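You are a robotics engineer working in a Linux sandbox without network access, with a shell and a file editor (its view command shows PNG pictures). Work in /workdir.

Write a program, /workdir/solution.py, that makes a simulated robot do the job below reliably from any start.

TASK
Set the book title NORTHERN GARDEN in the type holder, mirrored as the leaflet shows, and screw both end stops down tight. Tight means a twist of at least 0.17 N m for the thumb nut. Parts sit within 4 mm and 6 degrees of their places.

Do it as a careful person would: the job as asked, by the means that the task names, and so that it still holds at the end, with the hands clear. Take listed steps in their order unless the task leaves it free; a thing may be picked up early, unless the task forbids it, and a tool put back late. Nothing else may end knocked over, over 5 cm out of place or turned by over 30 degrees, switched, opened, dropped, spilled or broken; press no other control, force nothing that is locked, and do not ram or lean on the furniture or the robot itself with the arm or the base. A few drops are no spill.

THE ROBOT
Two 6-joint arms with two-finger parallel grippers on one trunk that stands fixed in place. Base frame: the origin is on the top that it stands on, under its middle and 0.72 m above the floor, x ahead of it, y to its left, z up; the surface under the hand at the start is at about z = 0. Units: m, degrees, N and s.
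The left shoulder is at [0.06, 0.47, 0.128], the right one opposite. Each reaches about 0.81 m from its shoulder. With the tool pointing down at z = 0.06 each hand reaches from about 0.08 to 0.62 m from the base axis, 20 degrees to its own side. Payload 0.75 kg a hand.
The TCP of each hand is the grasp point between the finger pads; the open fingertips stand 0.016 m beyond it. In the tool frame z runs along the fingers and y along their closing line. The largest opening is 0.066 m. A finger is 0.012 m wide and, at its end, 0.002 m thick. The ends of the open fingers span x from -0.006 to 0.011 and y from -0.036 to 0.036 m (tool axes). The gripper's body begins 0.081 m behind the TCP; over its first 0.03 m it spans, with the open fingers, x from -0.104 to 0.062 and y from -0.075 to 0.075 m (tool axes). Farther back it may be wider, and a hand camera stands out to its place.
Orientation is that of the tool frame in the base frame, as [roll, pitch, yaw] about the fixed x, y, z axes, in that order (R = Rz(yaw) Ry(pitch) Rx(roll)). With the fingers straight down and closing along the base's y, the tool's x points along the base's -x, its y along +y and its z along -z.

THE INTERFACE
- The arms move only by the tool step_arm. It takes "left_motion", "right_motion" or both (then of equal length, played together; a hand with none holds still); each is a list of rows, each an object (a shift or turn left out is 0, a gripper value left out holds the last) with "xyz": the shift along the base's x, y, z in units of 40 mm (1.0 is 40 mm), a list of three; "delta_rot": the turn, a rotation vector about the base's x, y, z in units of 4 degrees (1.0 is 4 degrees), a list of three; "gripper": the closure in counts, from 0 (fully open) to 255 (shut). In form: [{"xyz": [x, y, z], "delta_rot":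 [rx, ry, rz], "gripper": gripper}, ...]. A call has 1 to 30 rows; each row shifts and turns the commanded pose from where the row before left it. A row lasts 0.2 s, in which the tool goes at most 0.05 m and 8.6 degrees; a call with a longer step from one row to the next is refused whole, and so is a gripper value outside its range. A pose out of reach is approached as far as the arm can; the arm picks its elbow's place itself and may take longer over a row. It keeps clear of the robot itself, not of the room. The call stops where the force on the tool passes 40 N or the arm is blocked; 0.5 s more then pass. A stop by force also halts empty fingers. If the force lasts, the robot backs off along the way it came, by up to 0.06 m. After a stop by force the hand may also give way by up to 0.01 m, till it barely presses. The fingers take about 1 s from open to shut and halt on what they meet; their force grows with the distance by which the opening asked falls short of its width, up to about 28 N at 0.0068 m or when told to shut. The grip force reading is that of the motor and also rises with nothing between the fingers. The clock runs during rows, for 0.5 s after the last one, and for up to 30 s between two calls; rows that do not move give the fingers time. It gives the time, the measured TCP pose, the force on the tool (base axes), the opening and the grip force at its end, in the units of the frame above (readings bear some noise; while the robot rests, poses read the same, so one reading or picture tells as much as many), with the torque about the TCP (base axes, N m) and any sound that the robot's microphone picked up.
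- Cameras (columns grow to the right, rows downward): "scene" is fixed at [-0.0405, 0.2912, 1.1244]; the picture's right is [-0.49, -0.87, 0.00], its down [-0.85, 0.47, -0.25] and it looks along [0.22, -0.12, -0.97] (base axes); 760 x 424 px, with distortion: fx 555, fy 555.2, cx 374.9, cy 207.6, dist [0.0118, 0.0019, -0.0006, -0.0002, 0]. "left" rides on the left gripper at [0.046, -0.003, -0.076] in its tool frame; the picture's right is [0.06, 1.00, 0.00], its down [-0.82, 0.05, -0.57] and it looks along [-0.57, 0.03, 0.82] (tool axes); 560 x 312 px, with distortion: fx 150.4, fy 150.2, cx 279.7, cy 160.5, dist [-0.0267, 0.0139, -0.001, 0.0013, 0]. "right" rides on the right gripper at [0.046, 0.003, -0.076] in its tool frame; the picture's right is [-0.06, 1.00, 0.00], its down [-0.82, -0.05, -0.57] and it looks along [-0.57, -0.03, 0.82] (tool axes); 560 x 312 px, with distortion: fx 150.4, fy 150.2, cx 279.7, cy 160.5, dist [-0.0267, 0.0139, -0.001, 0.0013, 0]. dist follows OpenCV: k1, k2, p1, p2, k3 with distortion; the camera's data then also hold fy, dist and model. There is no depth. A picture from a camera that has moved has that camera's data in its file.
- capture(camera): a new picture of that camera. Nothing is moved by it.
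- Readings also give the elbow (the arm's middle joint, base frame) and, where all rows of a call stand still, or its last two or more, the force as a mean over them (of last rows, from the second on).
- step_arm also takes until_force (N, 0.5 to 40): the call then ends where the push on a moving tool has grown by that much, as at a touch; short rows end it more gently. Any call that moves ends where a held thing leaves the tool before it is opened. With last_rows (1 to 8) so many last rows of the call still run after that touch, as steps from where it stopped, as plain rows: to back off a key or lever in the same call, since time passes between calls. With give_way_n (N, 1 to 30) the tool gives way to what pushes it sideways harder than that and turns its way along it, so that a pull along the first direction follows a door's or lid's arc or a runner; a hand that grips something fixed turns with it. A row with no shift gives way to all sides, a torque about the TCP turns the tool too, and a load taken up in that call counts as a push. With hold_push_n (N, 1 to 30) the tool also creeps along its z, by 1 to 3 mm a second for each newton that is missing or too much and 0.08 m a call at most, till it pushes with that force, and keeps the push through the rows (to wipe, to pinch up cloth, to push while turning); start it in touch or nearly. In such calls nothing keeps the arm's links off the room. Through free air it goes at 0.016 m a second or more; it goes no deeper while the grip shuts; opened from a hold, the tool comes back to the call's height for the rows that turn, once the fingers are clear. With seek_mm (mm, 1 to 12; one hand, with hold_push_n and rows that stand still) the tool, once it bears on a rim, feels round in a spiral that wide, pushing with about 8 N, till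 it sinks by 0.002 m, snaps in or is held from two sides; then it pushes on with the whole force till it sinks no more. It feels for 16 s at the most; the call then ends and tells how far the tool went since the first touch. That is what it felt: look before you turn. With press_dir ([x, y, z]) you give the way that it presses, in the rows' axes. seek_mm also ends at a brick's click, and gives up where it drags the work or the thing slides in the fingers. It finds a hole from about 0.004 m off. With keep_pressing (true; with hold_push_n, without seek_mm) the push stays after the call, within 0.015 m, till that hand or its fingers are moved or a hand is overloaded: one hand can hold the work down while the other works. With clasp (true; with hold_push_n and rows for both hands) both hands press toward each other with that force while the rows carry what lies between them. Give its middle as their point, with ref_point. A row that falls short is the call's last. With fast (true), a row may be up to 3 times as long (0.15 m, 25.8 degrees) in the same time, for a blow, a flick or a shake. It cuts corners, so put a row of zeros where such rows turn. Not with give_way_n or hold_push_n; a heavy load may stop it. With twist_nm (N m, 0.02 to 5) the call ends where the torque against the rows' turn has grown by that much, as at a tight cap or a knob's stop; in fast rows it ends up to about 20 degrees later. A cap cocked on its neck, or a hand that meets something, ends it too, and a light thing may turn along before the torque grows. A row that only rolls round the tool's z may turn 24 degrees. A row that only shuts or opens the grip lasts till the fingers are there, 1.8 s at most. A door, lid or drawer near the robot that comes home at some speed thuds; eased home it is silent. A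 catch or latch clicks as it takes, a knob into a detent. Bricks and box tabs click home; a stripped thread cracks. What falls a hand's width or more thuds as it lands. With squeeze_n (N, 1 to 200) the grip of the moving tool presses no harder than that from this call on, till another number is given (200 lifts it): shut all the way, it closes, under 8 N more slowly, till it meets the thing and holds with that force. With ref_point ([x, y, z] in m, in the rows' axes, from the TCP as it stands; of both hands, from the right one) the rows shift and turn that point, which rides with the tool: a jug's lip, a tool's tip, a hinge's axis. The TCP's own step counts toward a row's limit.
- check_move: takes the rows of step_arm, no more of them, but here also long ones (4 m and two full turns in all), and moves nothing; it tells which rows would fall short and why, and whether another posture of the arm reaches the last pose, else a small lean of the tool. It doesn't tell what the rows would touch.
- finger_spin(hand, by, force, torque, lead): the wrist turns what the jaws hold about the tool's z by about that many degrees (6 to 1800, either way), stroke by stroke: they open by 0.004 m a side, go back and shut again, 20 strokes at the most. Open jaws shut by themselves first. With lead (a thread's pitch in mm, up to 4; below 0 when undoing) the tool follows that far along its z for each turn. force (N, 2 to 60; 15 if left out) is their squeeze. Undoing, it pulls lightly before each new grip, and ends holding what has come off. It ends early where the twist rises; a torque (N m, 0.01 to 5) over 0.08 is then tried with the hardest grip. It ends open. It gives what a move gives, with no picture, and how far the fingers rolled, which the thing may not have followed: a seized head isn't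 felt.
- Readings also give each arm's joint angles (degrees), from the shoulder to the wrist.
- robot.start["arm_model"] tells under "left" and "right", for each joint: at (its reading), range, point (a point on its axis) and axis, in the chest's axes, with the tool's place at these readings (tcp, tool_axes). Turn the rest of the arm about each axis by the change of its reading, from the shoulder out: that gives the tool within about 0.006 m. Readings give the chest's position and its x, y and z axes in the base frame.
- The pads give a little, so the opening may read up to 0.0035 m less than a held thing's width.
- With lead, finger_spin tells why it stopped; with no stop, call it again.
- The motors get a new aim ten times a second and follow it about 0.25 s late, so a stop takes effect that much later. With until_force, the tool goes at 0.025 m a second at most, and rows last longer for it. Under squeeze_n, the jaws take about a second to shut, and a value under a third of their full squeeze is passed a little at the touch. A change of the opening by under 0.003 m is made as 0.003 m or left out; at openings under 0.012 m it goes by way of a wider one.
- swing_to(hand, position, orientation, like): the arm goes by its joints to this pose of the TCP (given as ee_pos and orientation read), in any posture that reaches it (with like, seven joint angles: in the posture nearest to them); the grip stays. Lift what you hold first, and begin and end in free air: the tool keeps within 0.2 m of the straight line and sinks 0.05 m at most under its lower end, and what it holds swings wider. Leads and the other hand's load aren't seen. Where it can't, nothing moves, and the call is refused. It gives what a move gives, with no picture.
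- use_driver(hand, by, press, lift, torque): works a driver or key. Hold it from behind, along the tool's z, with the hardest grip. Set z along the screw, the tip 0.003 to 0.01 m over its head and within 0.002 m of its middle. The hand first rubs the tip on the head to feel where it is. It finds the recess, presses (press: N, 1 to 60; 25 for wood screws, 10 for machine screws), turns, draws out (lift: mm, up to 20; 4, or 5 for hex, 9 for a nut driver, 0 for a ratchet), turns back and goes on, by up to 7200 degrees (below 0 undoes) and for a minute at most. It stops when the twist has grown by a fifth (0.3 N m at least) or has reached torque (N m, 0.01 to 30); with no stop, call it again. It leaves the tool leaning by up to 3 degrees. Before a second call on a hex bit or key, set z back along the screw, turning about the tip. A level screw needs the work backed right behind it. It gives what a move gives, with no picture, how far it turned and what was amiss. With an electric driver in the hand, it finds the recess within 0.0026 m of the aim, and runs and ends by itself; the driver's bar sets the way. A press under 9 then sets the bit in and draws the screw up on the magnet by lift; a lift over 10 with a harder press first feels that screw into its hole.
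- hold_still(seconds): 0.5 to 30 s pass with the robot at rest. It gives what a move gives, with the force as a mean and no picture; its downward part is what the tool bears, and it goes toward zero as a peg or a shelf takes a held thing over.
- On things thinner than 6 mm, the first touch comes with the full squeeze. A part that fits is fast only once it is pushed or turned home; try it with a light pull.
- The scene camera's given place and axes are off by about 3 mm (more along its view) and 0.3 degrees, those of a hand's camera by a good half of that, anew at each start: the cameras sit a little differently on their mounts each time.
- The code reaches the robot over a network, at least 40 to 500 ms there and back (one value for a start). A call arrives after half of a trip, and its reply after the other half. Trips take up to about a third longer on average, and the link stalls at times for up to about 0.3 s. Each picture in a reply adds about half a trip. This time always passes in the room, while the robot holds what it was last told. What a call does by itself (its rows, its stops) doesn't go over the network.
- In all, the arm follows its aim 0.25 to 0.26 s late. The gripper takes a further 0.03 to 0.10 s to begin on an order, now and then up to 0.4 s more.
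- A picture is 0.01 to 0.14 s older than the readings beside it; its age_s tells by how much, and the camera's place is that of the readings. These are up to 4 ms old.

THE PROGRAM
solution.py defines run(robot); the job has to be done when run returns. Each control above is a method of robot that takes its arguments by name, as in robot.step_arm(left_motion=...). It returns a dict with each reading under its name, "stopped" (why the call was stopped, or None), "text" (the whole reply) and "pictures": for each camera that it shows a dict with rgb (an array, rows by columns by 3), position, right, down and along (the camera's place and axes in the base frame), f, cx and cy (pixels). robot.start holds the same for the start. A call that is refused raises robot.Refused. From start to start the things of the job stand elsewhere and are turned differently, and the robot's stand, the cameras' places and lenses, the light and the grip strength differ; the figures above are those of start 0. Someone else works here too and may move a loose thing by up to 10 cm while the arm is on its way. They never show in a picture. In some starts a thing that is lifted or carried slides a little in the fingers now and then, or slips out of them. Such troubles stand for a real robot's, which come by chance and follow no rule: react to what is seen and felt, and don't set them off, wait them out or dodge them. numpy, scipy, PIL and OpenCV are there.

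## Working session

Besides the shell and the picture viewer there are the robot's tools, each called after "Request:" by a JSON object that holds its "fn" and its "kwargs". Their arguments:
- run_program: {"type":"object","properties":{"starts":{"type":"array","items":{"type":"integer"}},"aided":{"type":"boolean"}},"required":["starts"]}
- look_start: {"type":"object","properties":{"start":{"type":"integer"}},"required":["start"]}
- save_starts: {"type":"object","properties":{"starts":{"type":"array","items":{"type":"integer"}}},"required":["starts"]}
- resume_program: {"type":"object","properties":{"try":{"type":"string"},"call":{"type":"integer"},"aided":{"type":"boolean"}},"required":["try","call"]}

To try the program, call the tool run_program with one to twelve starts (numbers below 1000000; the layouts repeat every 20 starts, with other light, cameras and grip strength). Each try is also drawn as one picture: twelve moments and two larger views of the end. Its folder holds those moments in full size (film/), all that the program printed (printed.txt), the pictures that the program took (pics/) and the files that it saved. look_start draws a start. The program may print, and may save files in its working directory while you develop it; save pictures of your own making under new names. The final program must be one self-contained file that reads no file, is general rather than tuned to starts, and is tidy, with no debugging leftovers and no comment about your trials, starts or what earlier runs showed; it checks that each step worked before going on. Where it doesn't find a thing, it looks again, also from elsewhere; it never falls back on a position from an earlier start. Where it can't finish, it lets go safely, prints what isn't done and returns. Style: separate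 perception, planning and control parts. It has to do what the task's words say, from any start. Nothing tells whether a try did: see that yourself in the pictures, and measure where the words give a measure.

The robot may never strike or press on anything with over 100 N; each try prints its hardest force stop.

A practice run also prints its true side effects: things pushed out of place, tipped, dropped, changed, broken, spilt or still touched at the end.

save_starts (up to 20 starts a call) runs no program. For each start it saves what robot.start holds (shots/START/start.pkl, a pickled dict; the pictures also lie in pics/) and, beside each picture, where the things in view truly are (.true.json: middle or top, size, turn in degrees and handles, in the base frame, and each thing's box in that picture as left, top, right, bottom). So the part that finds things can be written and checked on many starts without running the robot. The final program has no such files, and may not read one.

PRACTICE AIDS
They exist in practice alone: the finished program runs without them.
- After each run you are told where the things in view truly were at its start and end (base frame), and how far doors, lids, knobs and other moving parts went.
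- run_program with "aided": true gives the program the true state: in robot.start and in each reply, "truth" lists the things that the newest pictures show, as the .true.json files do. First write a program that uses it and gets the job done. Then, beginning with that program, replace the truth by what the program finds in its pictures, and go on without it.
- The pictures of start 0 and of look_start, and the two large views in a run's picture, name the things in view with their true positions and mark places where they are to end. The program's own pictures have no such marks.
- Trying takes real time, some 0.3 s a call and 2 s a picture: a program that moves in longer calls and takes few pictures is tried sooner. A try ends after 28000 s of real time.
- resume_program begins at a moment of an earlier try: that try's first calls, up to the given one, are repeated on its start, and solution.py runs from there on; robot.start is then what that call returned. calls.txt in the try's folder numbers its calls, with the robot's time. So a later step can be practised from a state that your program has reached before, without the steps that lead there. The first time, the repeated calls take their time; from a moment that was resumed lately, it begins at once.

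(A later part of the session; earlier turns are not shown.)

View /workdir/v/a.png

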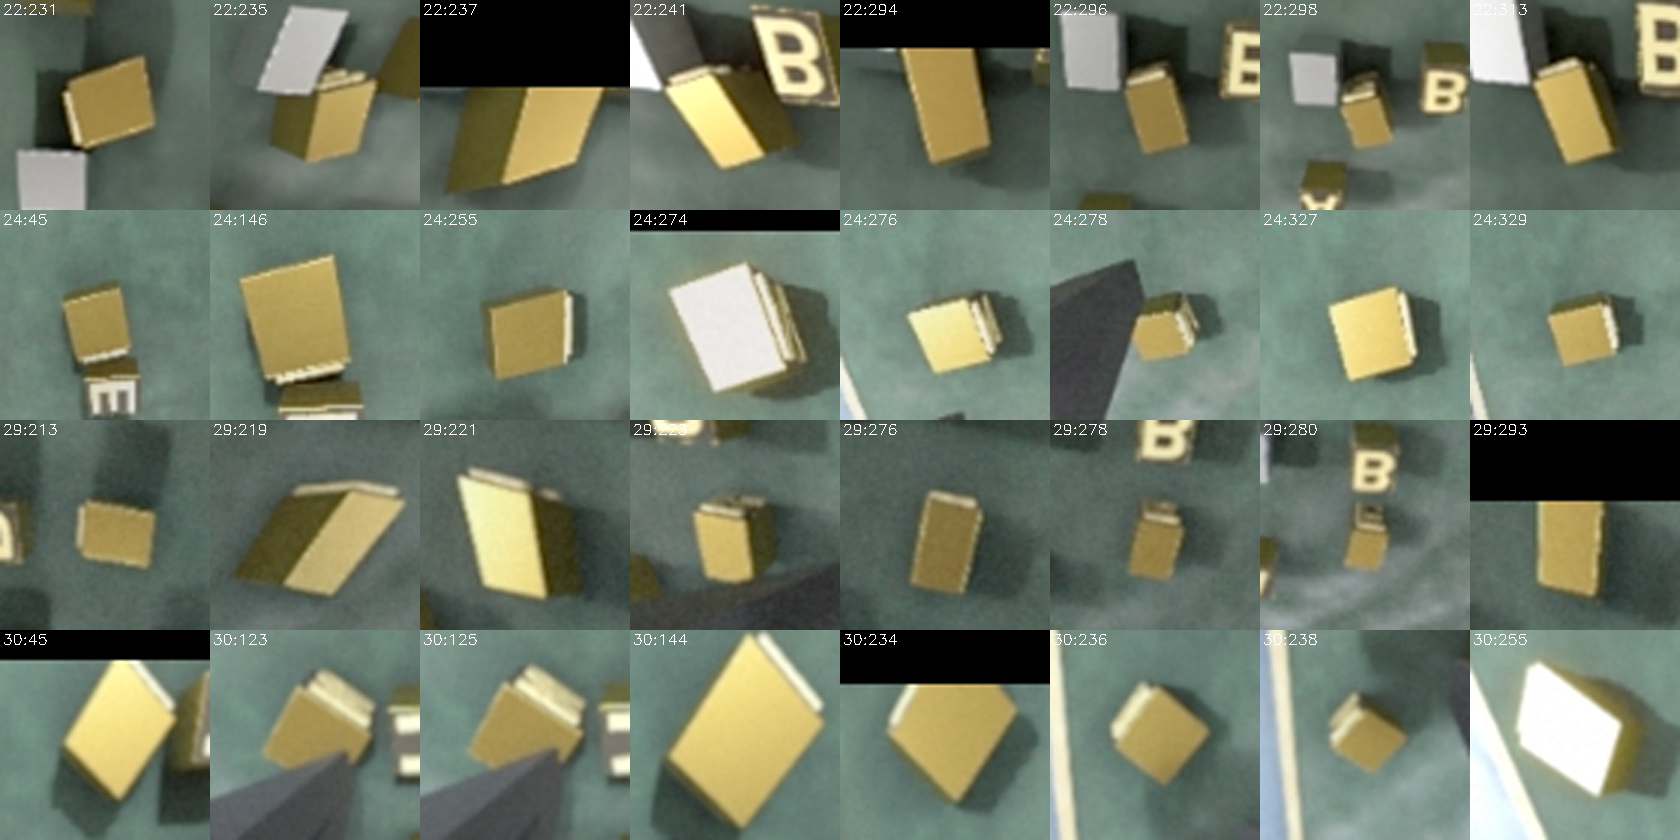

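```bash
cd /workdir; wc -l src/*; cat src/a_geom.py src/c_shapes.py
```

```text
  143 src/a_geom.py
   34 src/b_glyphs.py
  162 src/c_shapes.py
  344 src/d_view.py
  309 src/e_world.py
   68 src/f_plan.py
  154 src/g_arm.py
  403 src/h_job.py
 1617 total
"""Sets the title NORTHERN GARDEN in the type holder and screws both end stops down.

Lengths are in mm and poses are 4 x 4 matrices. The file has four parts: geometry,
perception, planning and control.
"""
import itertools

import cv2
import numpy as np
from scipy.spatial.transform import Rotation

# ============================================================================ geometry

DEG = np.pi / 180
SIDES = ("left", "right")


def frame(x=0.0, y=0.0, z=0.0, yaw=0.0):
    """A pose that stands upright at a place, turned by yaw (radians)."""
    c, s = np.cos(yaw), np.sin(yaw)
    return np.array([[c, -s, 0, x], [s, c, 0, y], [0, 0, 1, z], [0, 0, 0, 1.0]])


def step(six):
    """The pose given by a shift and a rotation vector."""
    pose = np.eye(4)
    pose[:3, :3] = cv2.Rodrigues(np.array(six[3:], float))[0]
    pose[:3, 3] = six[:3]
    return pose


def inverse(pose):
    back = np.eye(4)
    back[:3, :3] = pose[:3, :3].T
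    back[:3, 3] = -pose[:3, :3].T @ pose[:3, 3]
    return back


def apply(pose, points):
    return np.asarray(points, float) @ pose[:3, :3].T + pose[:3, 3]


def difference(goal, pose):
    """Shift and rotation vector, in base axes, that lead from pose to goal."""
    turn = Rotation.from_matrix(goal[:3, :3] @ pose[:3, :3].T).as_rotvec()
    return np.r_[goal[:3, 3] - pose[:3, 3], turn]


def moved(pose, six):
    """The pose after a shift and a turn about its own origin, both in base axes."""
    result = step(six)
    result[:3, :3] = result[:3, :3] @ pose[:3, :3]
    result[:3, 3] += pose[:3, 3]
    return result


def raised(pose, height):
    return frame(z=height) @ pose


def heading(pose):
    return np.arctan2(pose[1, 0], pose[0, 0])


def wrap(angle, period=2 * np.pi):
    return (angle + period / 2) % period - period / 2


def skew(v):
    return np.array([[0, -v[2], v[1]], [v[2], 0, -v[0]], [-v[1], v[0], 0]])


def adjoint(pose):
    """Maps a small motion in the pose's own axes to the same motion about the base origin."""
    result = np.zeros((6, 6))
    result[:3, :3] = result[3:, 3:] = pose[:3, :3]
    result[:3, 3:] = skew(pose[:3, 3]) @ pose[:3, :3]
    return result


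DOWN = np.diag([-1.0, 1.0, -1.0, 1.0])


def pointing_down(x, y, z, yaw=0.0):
    return frame(x, y, z, yaw) @ DOWN


def read_pose(reply, side):
    pose = np.eye(4)
    pose[:3, :3] = Rotation.from_euler("xyz", reply[side + "_orientation"], degrees=True).as_matrix()
    pose[:3, 3] = 1000 * np.array(reply[side + "_ee_pos"])
    return pose


class Chain:
    """The kinematics of one arm as its motors read them."""

    USED = [0, 1, 3, 4, 5, 6]

    def __init__(self, start, side):
        model = start["arm_model"][side]
        chest = np.array(start["chest position"])
        self.rest = np.radians(model["at"])[self.USED]
        self.range = np.radians(model["range"])[self.USED]
        axes = np.array(model["axis"])[self.USED]
        self.axes = axes / np.linalg.norm(axes, axis=1)[:, None]
        self.points = 1000 * (np.array(model["point"])[self.USED] + chest)
        self.tool = np.eye(4)
        self.tool[:3, :3] = Rotation.from_matrix(np.array(model["tool_axes"]).T).as_matrix()
        self.tool[:3, 3] = 1000 * (model["tcp"] + chest)
        self.shoulder = self.points[1]

    def forward(self, joints):
        """The tool's pose, and its motion about the base origin for each joint."""
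        pose, motions = np.eye(4), np.empty((6, 6))
        for j in range(6):
            axis, point = pose[:3, :3] @ self.axes[j], apply(pose, self.points[j])
            motions[:3, j], motions[3:, j] = skew(point) @ axis, axis
            turn = step(np.r_[0, 0, 0, axis * (joints[j] - self.rest[j])])
            turn[:3, 3] = point - turn[:3, :3] @ point
            pose = turn @ pose
        return pose @ self.tool, motions

    def guess(self, goal):
        """The resting posture, swung toward the goal and turned like it."""
        swing = np.subtract(*(np.arctan2(*(pose[:3, 3] - self.points[0])[1::-1]) for pose in (goal, self.tool)))
        joints = self.rest.copy()
        joints[0] += wrap(swing) * np.sign(self.axes[0, 2])
        joints[5] = wrap(joints[5] + (heading(goal) - heading(self.tool) - swing) * np.sign(self.axes[5, 2]))
        return joints

    def solve(self, goal, joints, forward=None):
        """Joint angles near the given ones that reach the goal, or None."""
        joints = np.array(joints, float)
        for _ in range(40):
            pose, motions = (forward or self.forward)(joints)
            error = difference(goal, pose)
            if np.abs(error * [1, 1, 1, 200, 200, 200]).max() < 0.005:
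                return joints
            change = np.linalg.solve(adjoint(frame(*-pose[:3, 3])) @ motions, error)
            joints += change * min(1.0, 0.4 / np.abs(change).max())
            joints[2] = max(joints[2], 0.5 * DEG)
        return None

TRAY = 8.0            # height of the surface that the parts stand on
SORT_LENGTH = 21.0    # a sort's size across its row
LETTER_HEIGHT, SPACER_HEIGHT = 23.0, 20.0
SPACER, SPACER_WIDTH = " ", 16.3

# The holder, from the middle of its foot; its rows run along y.
BASE_TOP, ROW_FLOOR, ROW_RIM = 8.6, 23.2, 31.9
ROW_OFFSET, ROW_WIDTH, ROW_END = 20.4, 22.3, 68.85
STUD_OFFSET, STUD_TOP = 113.0, 29.5
BASE_X, BASE_Y, BLOCK_X, BLOCK_Y = 48.6, 134.5, 43.0, 77.1
DOT_X, DOT_Y, DOT_PITCH, DOT_RADIUS = -43.3, 101.3, 13.1, 4.05

# An end stop, from the foot of its hole; its nose points along -y.
STOP_WIDTH, STOP_PLATE, STOP_HEIGHT = 20.4, 9.0, 31.2
STOP_TAIL, STOP_BACK, STOP_FRONT, STOP_NOSE, NOSE_FOOT = 12.0, 27.2, 35.0, 43.9, 15.3
STOP_HOLE = 3.4
NUT_RADIUS, NUT_HEIGHT, NUT_HOLE = 12.45, 12.1, 2.85
THREAD_TOP, PITCH = 24.6, 1.0
FINGER_TIP, PAD_MIDDLE = 16.0, 3.4


class Shape:
    """Edges by which a thing is found in pictures, and boxes that hide what lies behind it.

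    A polarity of 1 says that the left side of an edge, seen from above, is the brighter.
    The `telling` points decide whether the thing is there; the others only help to place it.
    """

    def __init__(self, name, height, spacing, weight=25.0):
        self.name, self.height, self.spacing, self.weight = name, height, spacing, weight
        self.points, self.tangents = np.zeros((0, 3)), np.zeros((0, 3))
        self.polarity, self.boxes = np.zeros(0, int), np.zeros((0, 2, 3))
        self.telling, self.helping = np.zeros(0, bool), False

    def path(self, corners, polarity=0):
        corners = np.array(corners, float)
        legs = np.diff(corners, axis=0)
        ends = np.r_[0, np.cumsum(np.linalg.norm(legs, axis=1))]
        count = max(2, int(round(ends[-1] / self.spacing)))
        along = (np.arange(count) + 0.5) * ends[-1] / count
        leg = np.searchsorted(ends, along) - 1
        direction = legs[leg] / np.diff(ends)[leg, None]
        self.points = np.r_[self.points, corners[leg] + direction * (along - ends[leg])[:, None]]
        self.tangents = np.r_[self.tangents, direction * ends[-1] / count]
        self.polarity = np.r_[self.polarity, np.full(count, polarity)]
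        self.telling = np.r_[self.telling, np.full(count, not self.helping)]

    def loop(self, corners, z, polarity=0):
        self.path([(x, y, z) for x, y in list(corners) + [corners[0]]], polarity)

    def circle(self, x, y, z, radius, polarity=0):
        turns = np.arange(48) * np.pi / 24
        self.loop(np.c_[x + radius * np.cos(turns), y + radius * np.sin(turns)], z, polarity)

    def box(self, one, other, edges=""):
        """A box with its top ("t"), bottom ("b") and vertical ("v") edges as asked."""
        low, high = np.minimum(one, other).astype(float), np.maximum(one, other).astype(float)
        self.boxes = np.r_[self.boxes, [[low, high]]]
        corners = [(low[0], low[1]), (high[0], low[1]), (high[0], high[1]), (low[0], high[1])]
        for a, b in zip(corners, corners[1:] + corners[:1]):
            for letter, start, end in (("t", (*a, high[2]), (*b, high[2])), ("b", (*a, low[2]), (*b, low[2])),
                                       ("v", (*a, low[2]), (*a, high[2]))):
                if letter in edges:
                    self.path([start, end])

    @property
    def corners(self):
        return np.array([c for box in self.boxes for c in itertools.product(*box.T)])


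def letter_shape(name):
    width, outline = GLYPHS[name]
    shape = Shape(name, LETTER_HEIGHT, 1.1)
    shape.width, shape.grip = width, SORT_LENGTH
    shape.loops = [np.array(part.split(), float).reshape(-1, 2) / 10 for part in outline.split("|")]
    for loop in shape.loops:
        shape.loop(loop, LETTER_HEIGHT, polarity=1)
    shape.telling = (width / 2 - np.abs(shape.points[:, 1]) > 2.4) | (np.abs(shape.tangents[:, 1]) > 0.8)
    shape.helping, shape.spacing = True, 2.5
    shape.box((-SORT_LENGTH / 2, -width / 2, 0), (SORT_LENGTH / 2, width / 2, LETTER_HEIGHT - 1), "bv")
    return shape


def spacer_shape():
    shape = Shape(SPACER, SPACER_HEIGHT, 1.5)
    shape.width, shape.grip = SPACER_WIDTH, SORT_LENGTH
    shape.box((-SORT_LENGTH / 2, -SPACER_WIDTH / 2, 0), (SORT_LENGTH / 2, SPACER_WIDTH / 2, SPACER_HEIGHT), "t")
    shape.helping, shape.spacing = True, 2.5
    shape.box(*shape.boxes[0], "bv")
    shape.face = [(x, y, SPACER_HEIGHT) for x in (-7, 0, 7) for y in (-5, 0, 5)]
    return shape


def nut_shape():
    shape = Shape("nut", NUT_HEIGHT, 1.3)
    shape.grip = 2 * NUT_RADIUS - 0.4
    shape.circle(0, 0, NUT_HEIGHT, NUT_RADIUS, polarity=1)
    shape.circle(0, 0, NUT_HEIGHT, NUT_HOLE, polarity=-1)
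    for x, y in ((11.5, 4.8), (8.8, 8.8), (4.8, 11.5)):
        shape.box((-x, -y, 0), (x, y, NUT_HEIGHT - 0.5))
    shape.face = [(8 * np.cos(t), 8 * np.sin(t), NUT_HEIGHT) for t in np.arange(9) * 0.7]
    return shape


def stop_shape():
    shape = Shape("stop", STOP_HEIGHT, 1.8, weight=40.0)
    shape.grip, half = STOP_WIDTH, STOP_WIDTH / 2
    profile = [(STOP_TAIL, 0), (STOP_TAIL, STOP_PLATE), (-STOP_BACK, STOP_PLATE), (-STOP_BACK, STOP_HEIGHT),
               (-STOP_NOSE, STOP_HEIGHT), (-STOP_NOSE, NOSE_FOOT), (-STOP_FRONT, NOSE_FOOT), (-STOP_FRONT, 0)]
    for x in (-half, half):
        shape.path([(x, y, z) for y, z in profile + profile[:1]])
    for y, z in profile:
        shape.path([(-half, y, z), (half, y, z)])
    shape.circle(0, 0, STOP_PLATE, STOP_HOLE, polarity=-1)
    shape.box((-half, STOP_TAIL, 0), (half, -STOP_FRONT, STOP_PLATE))
    shape.box((-half, -STOP_BACK, 0), (half, -STOP_FRONT, STOP_HEIGHT))
    shape.box((-half, -STOP_BACK, NOSE_FOOT), (half, -STOP_NOSE, STOP_HEIGHT))
    shape.face = ([(x, y, STOP_HEIGHT) for x in (-6, 6) for y in (-31, -40)]
                  + [(x, y, STOP_PLATE) for x in (-7, 7) for y in (7, -8, -18)])
    return shape


def holder_shape():
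    shape = Shape("holder", ROW_RIM, 3.0, weight=120.0)
    inner, outer = ROW_OFFSET - ROW_WIDTH / 2, ROW_OFFSET + ROW_WIDTH / 2
    shape.box((-BASE_X, -BASE_Y, 0), (BASE_X, BASE_Y, BASE_TOP), "t")
    shape.box((-BLOCK_X, -BLOCK_Y, BASE_TOP), (BLOCK_X, BLOCK_Y, ROW_FLOOR), "bv")
    shape.box((-inner, -BLOCK_Y, ROW_FLOOR), (inner, BLOCK_Y, ROW_RIM))
    rim = []
    for s in (1, -1):
        shape.box((s * outer, -BLOCK_Y, ROW_FLOOR), (s * BLOCK_X, BLOCK_Y, ROW_RIM))
        shape.box((s * inner, -s * ROW_END, ROW_FLOOR), (s * outer, -s * BLOCK_Y, ROW_RIM))
        row = [(s * outer, s * BLOCK_Y), (s * outer, -s * ROW_END), (s * inner, -s * ROW_END), (s * inner, s * BLOCK_Y)]
        rim += [(s * BLOCK_X, -s * BLOCK_Y), (s * BLOCK_X, s * BLOCK_Y)] + row
        shape.loop(row, ROW_FLOOR)
    shape.loop(rim, ROW_RIM)
    shape.spacing = 1.5
    for s in (1, -1):
        shape.circle(DOT_X, DOT_Y + s * DOT_PITCH / 2, BASE_TOP, DOT_RADIUS)
    return shape


def finger_shape(sign):
    """The outline of a fingertip in the tool frame, with the jaws shut."""
    shape = Shape("finger", 0.0, 1.3)
    outline = [(11.4, 9.3, -1.0), (8.4, 0.6, FINGER_TIP), (8.4, 0.1, FINGER_TIP), (-1.5, 0.1, FINGER_TIP), (-13.8, 3.45, -18.0)]
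    shape.path(np.array(outline) * [1, sign, 1], polarity=-sign)
    shape.hull = np.array(outline + [(20, 31, -44), (29, 30, -48), (-30, 7, -55), (-30, 30, -55), (25, 7, -65),
                                     (25, 30, -65)]) * [1, sign, 1]
    return shape


def finger_bulk(opening):
    """Points on the lower part of both fingers, in the tool frame."""
    sections = ((-1.5, 8.4, 0, FINGER_TIP), (-1.5, 8.4, 2, FINGER_TIP), (-5, 10, 5.5, 7), (-8, 11.5, 9.5, -1), (-14, 15, 18, -18))
    return np.array([(x, sign * (opening / 2 + y), z) for first, last, y, z in sections
                     for x in np.linspace(first, last, 3) for sign in (1, -1)])


LETTERS = {name: letter_shape(name) for name in GLYPHS}
SHAPES = {shape.name: shape for shape in [*LETTERS.values(), spacer_shape(), nut_shape(), stop_shape(), holder_shape()]}
```

```bash
cd /workdir; cat src/d_view.py
```

```text
class View:
    """One picture of a hand's camera, and what can be measured in it."""

    BINS = 16

    def __init__(self, picture):
        self.focal = np.array([picture["f"], picture.get("fy", picture["f"])])
        self.centre = np.array([picture["cx"], picture["cy"]])
        self.distortion = np.array(picture.get("dist", np.zeros(5)), float)
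        self.rgb = picture["rgb"]
        self.size = np.array(self.rgb.shape[1::-1])
        self.image = cv2.GaussianBlur(255 * (self.rgb.astype(np.float32) / 255) ** 0.7, (0, 0), 0.6)
        self.blocked = np.zeros(self.rgb.shape[:2], np.uint8)
        self.blocked[int(0.72 * self.size[1]):] = 1
        across, down = (cv2.Sobel(self.image, cv2.CV_32F, *d, scale=0.125) for d in ((1, 0), (0, 1)))
        slopes = [np.cos(a) * across + np.sin(a) * down for a in np.arange(self.BINS // 2) * 2 * np.pi / self.BINS]
        rising = [s.sum(axis=2) / 3 ** 0.5 for s in slopes]
        rising += [-r for r in rising]
        plain = [np.linalg.norm(s, axis=2) for s in slopes] * 2
        strength = np.maximum(np.array(plain + rising, np.float32), 0)
        self.response = strength / (strength + 12)

    @staticmethod
    def given_pose(picture):
        pose = np.eye(4)
        axes = np.array([picture["right"], picture["down"], picture["along"]]).T
        pose[:3, :3], pose[:3, 3] = Rotation.from_matrix(axes).as_matrix(), 1000 * np.array(picture["position"])
        return pose

    def project(self, points):
        """Pixels of points that are given in the camera's frame."""
        k1, k2, p1, p2, k3 = self.distortion
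        depth = np.maximum(points[..., 2], 1.0)
        x, y = np.clip(points[..., 0] / depth, -4, 4), np.clip(points[..., 1] / depth, -4, 4)
        r2 = x * x + y * y
        scale = 1 + r2 * (k1 + r2 * (k2 + r2 * k3))
        bent = np.stack([x * scale + 2 * p1 * x * y + p2 * (r2 + 2 * x * x),
                         y * scale + p1 * (r2 + 2 * y * y) + 2 * p2 * x * y], axis=-1)
        return self.centre + self.focal * bent

    def motion(self, relative, points):
        """How the pixels of a thing's points move with small motions in the thing's frame."""
        seen = apply(relative, points)
        pixels = self.project(seen)
        shifts = np.stack([(self.project(seen + 0.01 * relative[:3, k]) - pixels) / 0.01 for k in range(3)], axis=2)
        return pixels, np.concatenate([shifts, np.cross(points[:, None, :], shifts)], axis=2)

    def block(self, points):
        hull = cv2.convexHull(np.clip(self.project(points), -3000, 3000).astype(np.int32))
        cv2.fillConvexPoly(self.blocked, hull, 1)
        cv2.polylines(self.blocked, [hull], True, 1, 5)

    def inside(self, pixels, margin=4):
        return ((pixels > margin) & (pixels < self.size - 1 - margin)).all(axis=-1)

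    def clear(self, pixels):
        column, row = (np.clip(pixels[..., k], 0, self.size[k] - 1).astype(int) for k in (0, 1))
        return self.inside(pixels) & (self.blocked[row, column] == 0)

    def sample(self, pixels, image=None):
        pixels = pixels.astype(np.float32)
        return cv2.remap(self.image if image is None else image, pixels[..., 0], pixels[..., 1], cv2.INTER_CUBIC,
                         borderMode=cv2.BORDER_REPLICATE)

    def edge_score(self, pixels, normals, polarity, weights):
        """The mean strength of edges at sets of pixels (sets x points x 2)."""
        angle = np.arctan2(normals[:, 1], normals[:, 0]) + np.pi * (polarity > 0)
        channel = np.round(angle * self.BINS / (2 * np.pi)).astype(int) % self.BINS + self.BINS * (polarity != 0)
        column, row = (np.clip(pixels[..., k] + 0.5, 0, self.size[k] - 1).astype(int) for k in (0, 1))
        return self.response[channel, row, column] @ (weights / weights.sum())

    def find_edges(self, pixels, normals, polarity, reach):
        """The likeliest edge on each normal within reach: where it is, and how clear."""
        offsets = np.arange(-reach - 1, reach + 1.01, 0.5)
        line = pixels[:, None] + offsets[None, :, None] * normals[:, None]
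        side = 0.8 * normals[:, None, ::-1] * [1, -1]
        profile = (self.sample(line - side) + self.sample(line) + self.sample(line + side)) / 3
        slope = profile[:, 2:] - profile[:, :-2]
        strength = np.where(polarity[:, None] == 0, np.linalg.norm(slope, axis=2),
                            -polarity[:, None] * slope.sum(axis=2) / 3 ** 0.5)
        before, at, after = strength[:, :-2], strength[:, 1:-1], strength[:, 2:]
        merit = np.where((at >= before) & (at > after), np.minimum(at, 30), 0) * np.exp(-(offsets[2:-2] / reach) ** 2)
        rows, best = np.arange(len(pixels)), merit.argmax(axis=1)
        before, at, after = before[rows, best], at[rows, best], after[rows, best]
        offset = offsets[2:-2][best] + np.clip(0.25 * (before - after) / np.minimum(before - 2 * at + after, -1e-6), -0.5, 0.5)
        return pixels + offset[:, None] * normals, np.clip((at - 2.5) / 7, 0, 1) * (merit.max(axis=1) > 0)


def hidden(eye, points, boxes):
    """Which points lie behind or within any of the boxes."""
    rays = (points - eye)[:, None, :]
    rays = np.where(np.abs(rays) < 1e-9, 1e-9, rays)
    one, other = (boxes[:, 0] + 0.02 - eye) / rays, (boxes[:, 1] - 0.02 - eye) / rays
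    enter, leave = np.minimum(one, other).max(axis=2), np.maximum(one, other).min(axis=2)
    return ((np.minimum(leave, 1) - np.maximum(enter, 0)) * np.linalg.norm(rays, axis=2) > 0.4).any(axis=1)


class Sighting:
    """The edges of one shape, matched in one picture. Poses are in the camera's frame."""

    def __init__(self, view, shape, relative, others=()):
        self.view, self.shape, self.relative, self.quality = view, shape, relative, 0.0
        seen = apply(relative, shape.points)
        pixels = view.project(seen)
        keep = np.flatnonzero((view.inside(pixels) if shape.name == "finger" else view.clear(pixels))
                              & (seen[:, 2] > 25) & (np.linalg.norm(seen, axis=1) < 420))
        for other, pose in [(shape, relative), *others]:
            if len(keep) and len(other.boxes):
                back = inverse(pose)
                keep = keep[~hidden(back[:3, 3], apply(back, seen[keep]), other.boxes)]
        outline = pixels[keep[shape.telling[keep]]]
        if shape.helping and len(outline):
            gaps = np.linalg.norm(pixels[keep, None] - outline, axis=2).min(axis=1)
            keep = keep[shape.telling[keep] | (shape.polarity[keep] != 0) | (gaps > 2.5)]
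        self.points, self.tangents, self.polarity = shape.points[keep], shape.tangents[keep], shape.polarity[keep]
        self.weights = np.minimum(np.linalg.norm(view.project(apply(relative, self.points + self.tangents))
                                                 - pixels[keep], axis=1) / 1.5, 1.5)
        self.telling = shape.telling[keep]
        self.share = self.telling.sum() / shape.telling.sum()
        self.grain = np.linalg.norm(relative[:3, 3]) ** 2 / max(relative[2, 3], 1.0) / view.focal[0]
        self.usable = self.weights @ self.telling > 12
        eye = inverse(relative)[:3, 3]
        self.plain = self.share > 0.5 and self.grain < 1.8 and np.hypot(*eye[:2]) < eye[2] - shape.height

    def layout(self):
        pixels, motion = self.view.motion(self.relative, self.points)
        along = np.einsum("nij,nj->ni", motion[:, :, :3], self.tangents)
        along /= np.linalg.norm(along, axis=1)[:, None] + 1e-9
        return pixels, along[:, ::-1] * [-1, 1], motion

    def search(self, spread):
        """Moves to the best place along the three motions that are least certain in the picture."""
        few = slice(None, None, len(self.points) // 160 + 1)
        pixels, normals, motion = (part[few] for part in self.layout())
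        values, vectors = np.linalg.eigh(spread)
        root = vectors * np.sqrt(np.maximum(values, 0))
        _, sizes, turns = np.linalg.svd((motion @ root).reshape(-1, 6) / np.sqrt(len(pixels)), full_matrices=False)
        grids = []
        for size, most in zip(sizes[:3], (16, 16, 6)):
            count = int(min(most, np.ceil(3 * size / 0.9)))
            grids.append(np.linspace(-3, 3, 2 * count + 1) if size > 0.2 else np.zeros(1))
        trials = np.array(np.meshgrid(*grids)).reshape(3, -1).T
        changes = trials @ (root @ turns[:3].T).T
        shifted = pixels + (changes @ motion.reshape(-1, 6).T).reshape(len(trials), -1, 2).astype(np.float32)
        scores = self.view.edge_score(shifted, normals, self.polarity[few], self.weights[few] + 1e-6)
        best = np.argmax(scores * (1 - 0.012 * (trials ** 2).sum(axis=1)))
        self.relative = self.relative @ step(changes[best])
        return scores[best]

    def refine(self, spread, reaches=(3.0, 2.0, 1.5, 1.5)):
        total = np.zeros(6)
        for reach in reaches:
            pixels, self.normals, _ = self.layout()
            self.found, clarity = self.view.find_edges(pixels, self.normals, self.polarity, reach)
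            for _ in range(2):
                misses = self.misses(self.relative)[0]
                if self.shape.name in LETTERS or self.shape.name == SPACER:
                    misses = self.discount_swell(misses, self.weights * clarity * (np.abs(misses) < 2))
                self.trust = self.weights * clarity / (1 + (3 * misses / reach) ** 2) ** 2
                self.trust /= 0.2 ** 2 * (1 + self.trust.sum() / self.shape.weight)
                stiffness, pull, _ = self.equations(self.relative)
                change = np.linalg.solve(np.eye(6) + spread @ stiffness, spread @ (pull + stiffness @ total)) - total
                self.relative, total = self.relative @ step(change), total + change
        self.fits = clarity * np.exp(-(self.misses(self.relative)[0] / 0.8) ** 2)
        weights = self.weights * self.telling
        mean = np.average(self.fits, weights=weights)
        directed = weights * (self.tangents[:, :2] ** 2).T / (self.tangents ** 2).sum(axis=1)
        self.quality = ((directed @ self.fits + 4 * mean) / (directed.sum(axis=1) + 4)).min()
        self.cost = self.equations(self.relative)[2]
        return self

    def discount_swell(self, misses, weights):
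        """Blur makes a bright face look wider or narrower; that says nothing about its place."""
        outline = (self.telling | (self.polarity != 0)).astype(float)
        design = np.c_[outline, self.normals]
        weighted = design.T * weights * outline
        swell = np.linalg.solve(weighted @ design + 3 * np.eye(3), weighted @ misses)[0] * outline
        self.found = self.found + swell[:, None] * self.normals
        return misses - swell

    def misses(self, relative):
        pixels, motion = self.view.motion(relative, self.points)
        return ((pixels - self.found) * self.normals).sum(axis=1), np.einsum("ni,nij->nj", self.normals, motion)

    def equations(self, relative):
        misses, slopes = self.misses(relative)
        return slopes.T @ (slopes * self.trust[:, None]), -slopes.T @ (self.trust * misses), self.trust @ misses ** 2


def spreads(*sigmas):
    """A covariance from three lengths and three angles in degrees."""
    return np.diag((np.array(sigmas) * [1, 1, 1, DEG, DEG, DEG]) ** 2)


class GlyphReader:
    """Tells which letter a face shows, and how it is turned, by correlation."""

    HALF, TURNS, SHIFT = 13, 48, 4

    def __init__(self):
        self.kinds, faces, masks = [], [], []
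        size = 2 * self.HALF + 1
        for shape in LETTERS.values():
            body = shape.boxes[0][:, :2] * 0.97
            outline = [np.array([body[0], (body[1, 0], body[0, 1]), body[1], (body[0, 0], body[1, 1])])]
            for yaw in np.arange(self.TURNS) * 2 * np.pi / self.TURNS:
                drawn = []
                for loops in (shape.loops, outline):
                    fine = np.zeros((size * 4, size * 4), np.float32)
                    turned = [(loop @ frame(yaw=yaw)[:2, :2].T + self.HALF + 0.375) * 64 for loop in loops]
                    cv2.fillPoly(fine, [np.round(t).astype(np.int32) for t in turned], 1.0, shift=4)
                    drawn.append(cv2.resize(fine, (size, size), interpolation=cv2.INTER_AREA))
                faces.append([cv2.GaussianBlur(drawn[0], (0, 0), blur).ravel() for blur in (0.7, 1.5)])
                masks.append(drawn[1].ravel())
                self.kinds.append((shape.name, yaw))
        self.masks = np.array(masks) / np.sum(masks, axis=1)[:, None]
        faces = np.array(faces).transpose(1, 0, 2)
        faces -= (faces * self.masks).sum(axis=2, keepdims=True)
        self.faces = faces * self.masks / np.sqrt((faces ** 2 * self.masks).sum(axis=2, keepdims=True))

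    def read(self, view, camera, place):
        """The letter near a place: its name, pose, correlation and lead over the next best."""
        offsets = np.arange(-self.HALF - self.SHIFT, self.HALF + self.SHIFT + 1.0)
        x, y = np.meshgrid(offsets, offsets)
        patch = view.sample(view.project(apply(inverse(camera), np.stack([x, y, 0 * x], axis=2) + place))).mean(axis=2)
        size = 2 * self.HALF + 1
        windows = np.lib.stride_tricks.sliding_window_view(patch, (size, size)).reshape(-1, size * size)
        contrast = np.sqrt(np.maximum(windows ** 2 @ self.masks.T - (windows @ self.masks.T) ** 2, 15.0 ** 2))
        scores = np.max([windows @ faces.T for faces in self.faces], axis=0) / contrast
        window, kind = np.unravel_index(scores.argmax(), scores.shape)
        ranks = np.sort(scores.max(axis=0).reshape(len(LETTERS), -1).max(axis=1))
        row, column = np.array(divmod(window, 2 * self.SHIFT + 1)) - self.SHIFT
        name, yaw = self.kinds[kind]
        return name, frame(place[0] + column, place[1] + row, place[2] - LETTER_HEIGHT, yaw), ranks[-1], ranks[-1] - ranks[-2]


class Finder:
    """Proposes things that stand on the tray in one picture."""

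    def __init__(self, view, camera, reader):
        self.view, self.camera, self.back, self.reader = view, camera, inverse(camera), reader

    def top_view(self, z, known=None):
        """The picture as a map of the plane at height z, one pixel to the mm."""
        eye = self.camera[:3, 3]
        offsets = np.arange(-1.0, 1.0, 1 / (1.15 * (eye[2] - z)))[:, None] * 1.15 * (eye[2] - z)
        x, y = np.broadcast_arrays(eye[0] + offsets.T, eye[1] + offsets)
        places = np.stack([x, y, np.full(x.shape, z)], axis=2)
        pixels = self.view.project(apply(self.back, places))
        valid = self.view.clear(pixels) & (np.hypot(offsets, offsets.T) < 1.15 * (eye[2] - z))
        if known is not None:
            valid &= self.view.sample(pixels, known) == 0
        return places, self.view.sample(pixels), valid

    def holders(self):
        """Sightings of the holder at the poses that would fit a pair of red dots."""
        lever = adjoint(frame(DOT_X, DOT_Y))
        spread = lever @ spreads(2, 2, 10, 2.5, 2.5, 3.5) @ lever.T
        places, colours, valid = self.top_view(TRAY + BASE_TOP)
        redness = cv2.GaussianBlur(colours[..., 0] - colours[..., 1:].max(axis=2), (0, 0), 1.5)
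        redness -= cv2.morphologyEx(redness, cv2.MORPH_OPEN, np.ones((15, 15)))
        valid &= colours[..., 0] > 1.25 * colours[..., 1:].max(axis=2)
        dots = places[(redness == cv2.dilate(redness, np.ones((9, 9)))) & (redness > 20) & valid][:30]
        for one, other in itertools.permutations(dots, 2):
            if abs(np.linalg.norm(one - other) - DOT_PITCH) < 3:
                pose = frame(*(one + other)[:2] / 2, TRAY, np.arctan2(*(one - other)[1::-1]) - np.pi / 2)
                yield self.attempt(SHAPES["holder"], pose @ frame(-DOT_X, -DOT_Y), spread)

    def attempt(self, shape, pose, spread):
        """The sighting of a shape that is supposed to be near a pose."""
        sighting = Sighting(self.view, shape, self.back @ pose)
        for scale in (1.0, 0.3):
            if sighting.usable:
                sighting.search(spread * scale)
                sighting = Sighting(self.view, shape, sighting.relative)
        return sighting.refine(spread) if sighting.usable else sighting

    def parts(self, known):
        """Sightings of small parts, outside the known area of the picture."""
        places, colours, valid = self.top_view(TRAY + 19, known)
        if valid.sum() < 500:
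            return
        greenness = colours[..., 1] - np.maximum(colours[..., 0], colours[..., 2])
        oddness = cv2.GaussianBlur(colours.max(axis=2) - 2 * greenness, (0, 0), 4)
        oddness -= cv2.morphologyEx(oddness, cv2.MORPH_OPEN, cv2.getStructuringElement(cv2.MORPH_ELLIPSE, (37, 37)))
        peaks = (oddness == cv2.dilate(oddness, np.ones((19, 19)))) & (oddness > 20) & valid
        eye = self.camera[:3, 3]
        for _, row, column in sorted(zip(-oddness[peaks], *np.nonzero(peaks)))[:40]:
            ray = places[row, column] - eye
            red, _, blue = colours[max(row - 3, 0):row + 4, max(column - 3, 0):column + 4].mean(axis=(0, 1))
            found = []
            if blue < 1.35 * red:
                place = eye + ray * (TRAY + LETTER_HEIGHT - eye[2]) / ray[2]
                name, pose, score, _ = self.reader.read(self.view, self.camera, place)
                if score > 0.65:
                    name, pose, score, _ = self.reader.read(self.view, self.camera, apply(pose, (0, 0, LETTER_HEIGHT)))
                found = self.confirmed(LETTERS[name], pose) if score > 0.8 else []
            if not found:
                for name in (SPACER, "nut") if blue < 1.35 * red else ("stop",):
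                    found += self.confirmed(SHAPES[name], self.best_turn(SHAPES[name], ray))
            yield from found

    def confirmed(self, shape, pose):
        """The sighting of a proposed part, in a list that is empty if edges or colours speak against it."""
        sighting = self.attempt(shape, pose, spreads(1, 1, 1, 1, 1, 3))
        pose = self.camera @ sighting.relative
        whole = sighting.share > (0.45 if shape.name == "stop" else 0.9)
        sure = whole and sighting.quality > (0.5 if shape.name == "stop" else 0.7)
        return [sighting] if sure and (shape.name in LETTERS or self.right_colour(shape, pose) > 0.75) and self.on_tray(pose) else []

    def best_turn(self, shape, ray):
        eye = self.camera[:3, 3]
        middle = np.mean(shape.face, axis=0)
        place = eye + ray * (TRAY + middle[2] - eye[2]) / ray[2]
        yaws = {"stop": np.arange(0, 360, 12), SPACER: np.arange(0, 180, 10), "nut": [0]}[shape.name]
        slack = 6.0 if shape.name == "stop" else 2.0
        best = (-1.0, frame(*place[:2], TRAY))
        for yaw in yaws:
            trial = Sighting(self.view, shape, self.back @ frame(*place, yaw * DEG) @ frame(*-middle))
            if trial.usable:
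                score = trial.search(spreads(slack, slack, 0, 0, 0, 0))
                pose = self.camera @ trial.relative
                score *= 0.3 + self.right_colour(shape, pose)
                best = max(best, (score, pose), key=lambda b: b[0])
        return best[1]

    def on_tray(self, pose):
        """Whether much of the ground round a place is green."""
        ring = [(24 * np.cos(t), 24 * np.sin(t), 0) for t in np.arange(16) * np.pi / 8]
        pixels = self.view.project(apply(self.back @ pose, ring))
        red, green, blue = self.view.sample(pixels[None])[0].T
        return np.mean(((green > 1.06 * red) & (2 * green > 1.08 * (red + blue)))[self.view.clear(pixels)].tolist() or 0) > 0.35

    def right_colour(self, shape, pose):
        """The share of a part's face that has the part's colour."""
        colours = self.view.sample(self.view.project(apply(self.back @ pose, shape.face))[None])[0] + 1
        red, green, blue = colours.T
        if shape.name == "stop":
            return np.mean((blue > 1.45 * red) & (blue > 1.15 * green))
        level = np.median(green)
        return np.mean((np.abs(green / level - 1) < 0.13) & (np.abs(2 * green / (red + blue) - 1) < 0.07)
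                       & (np.abs(blue / red - 1) < 0.2) & (level > 70))
```

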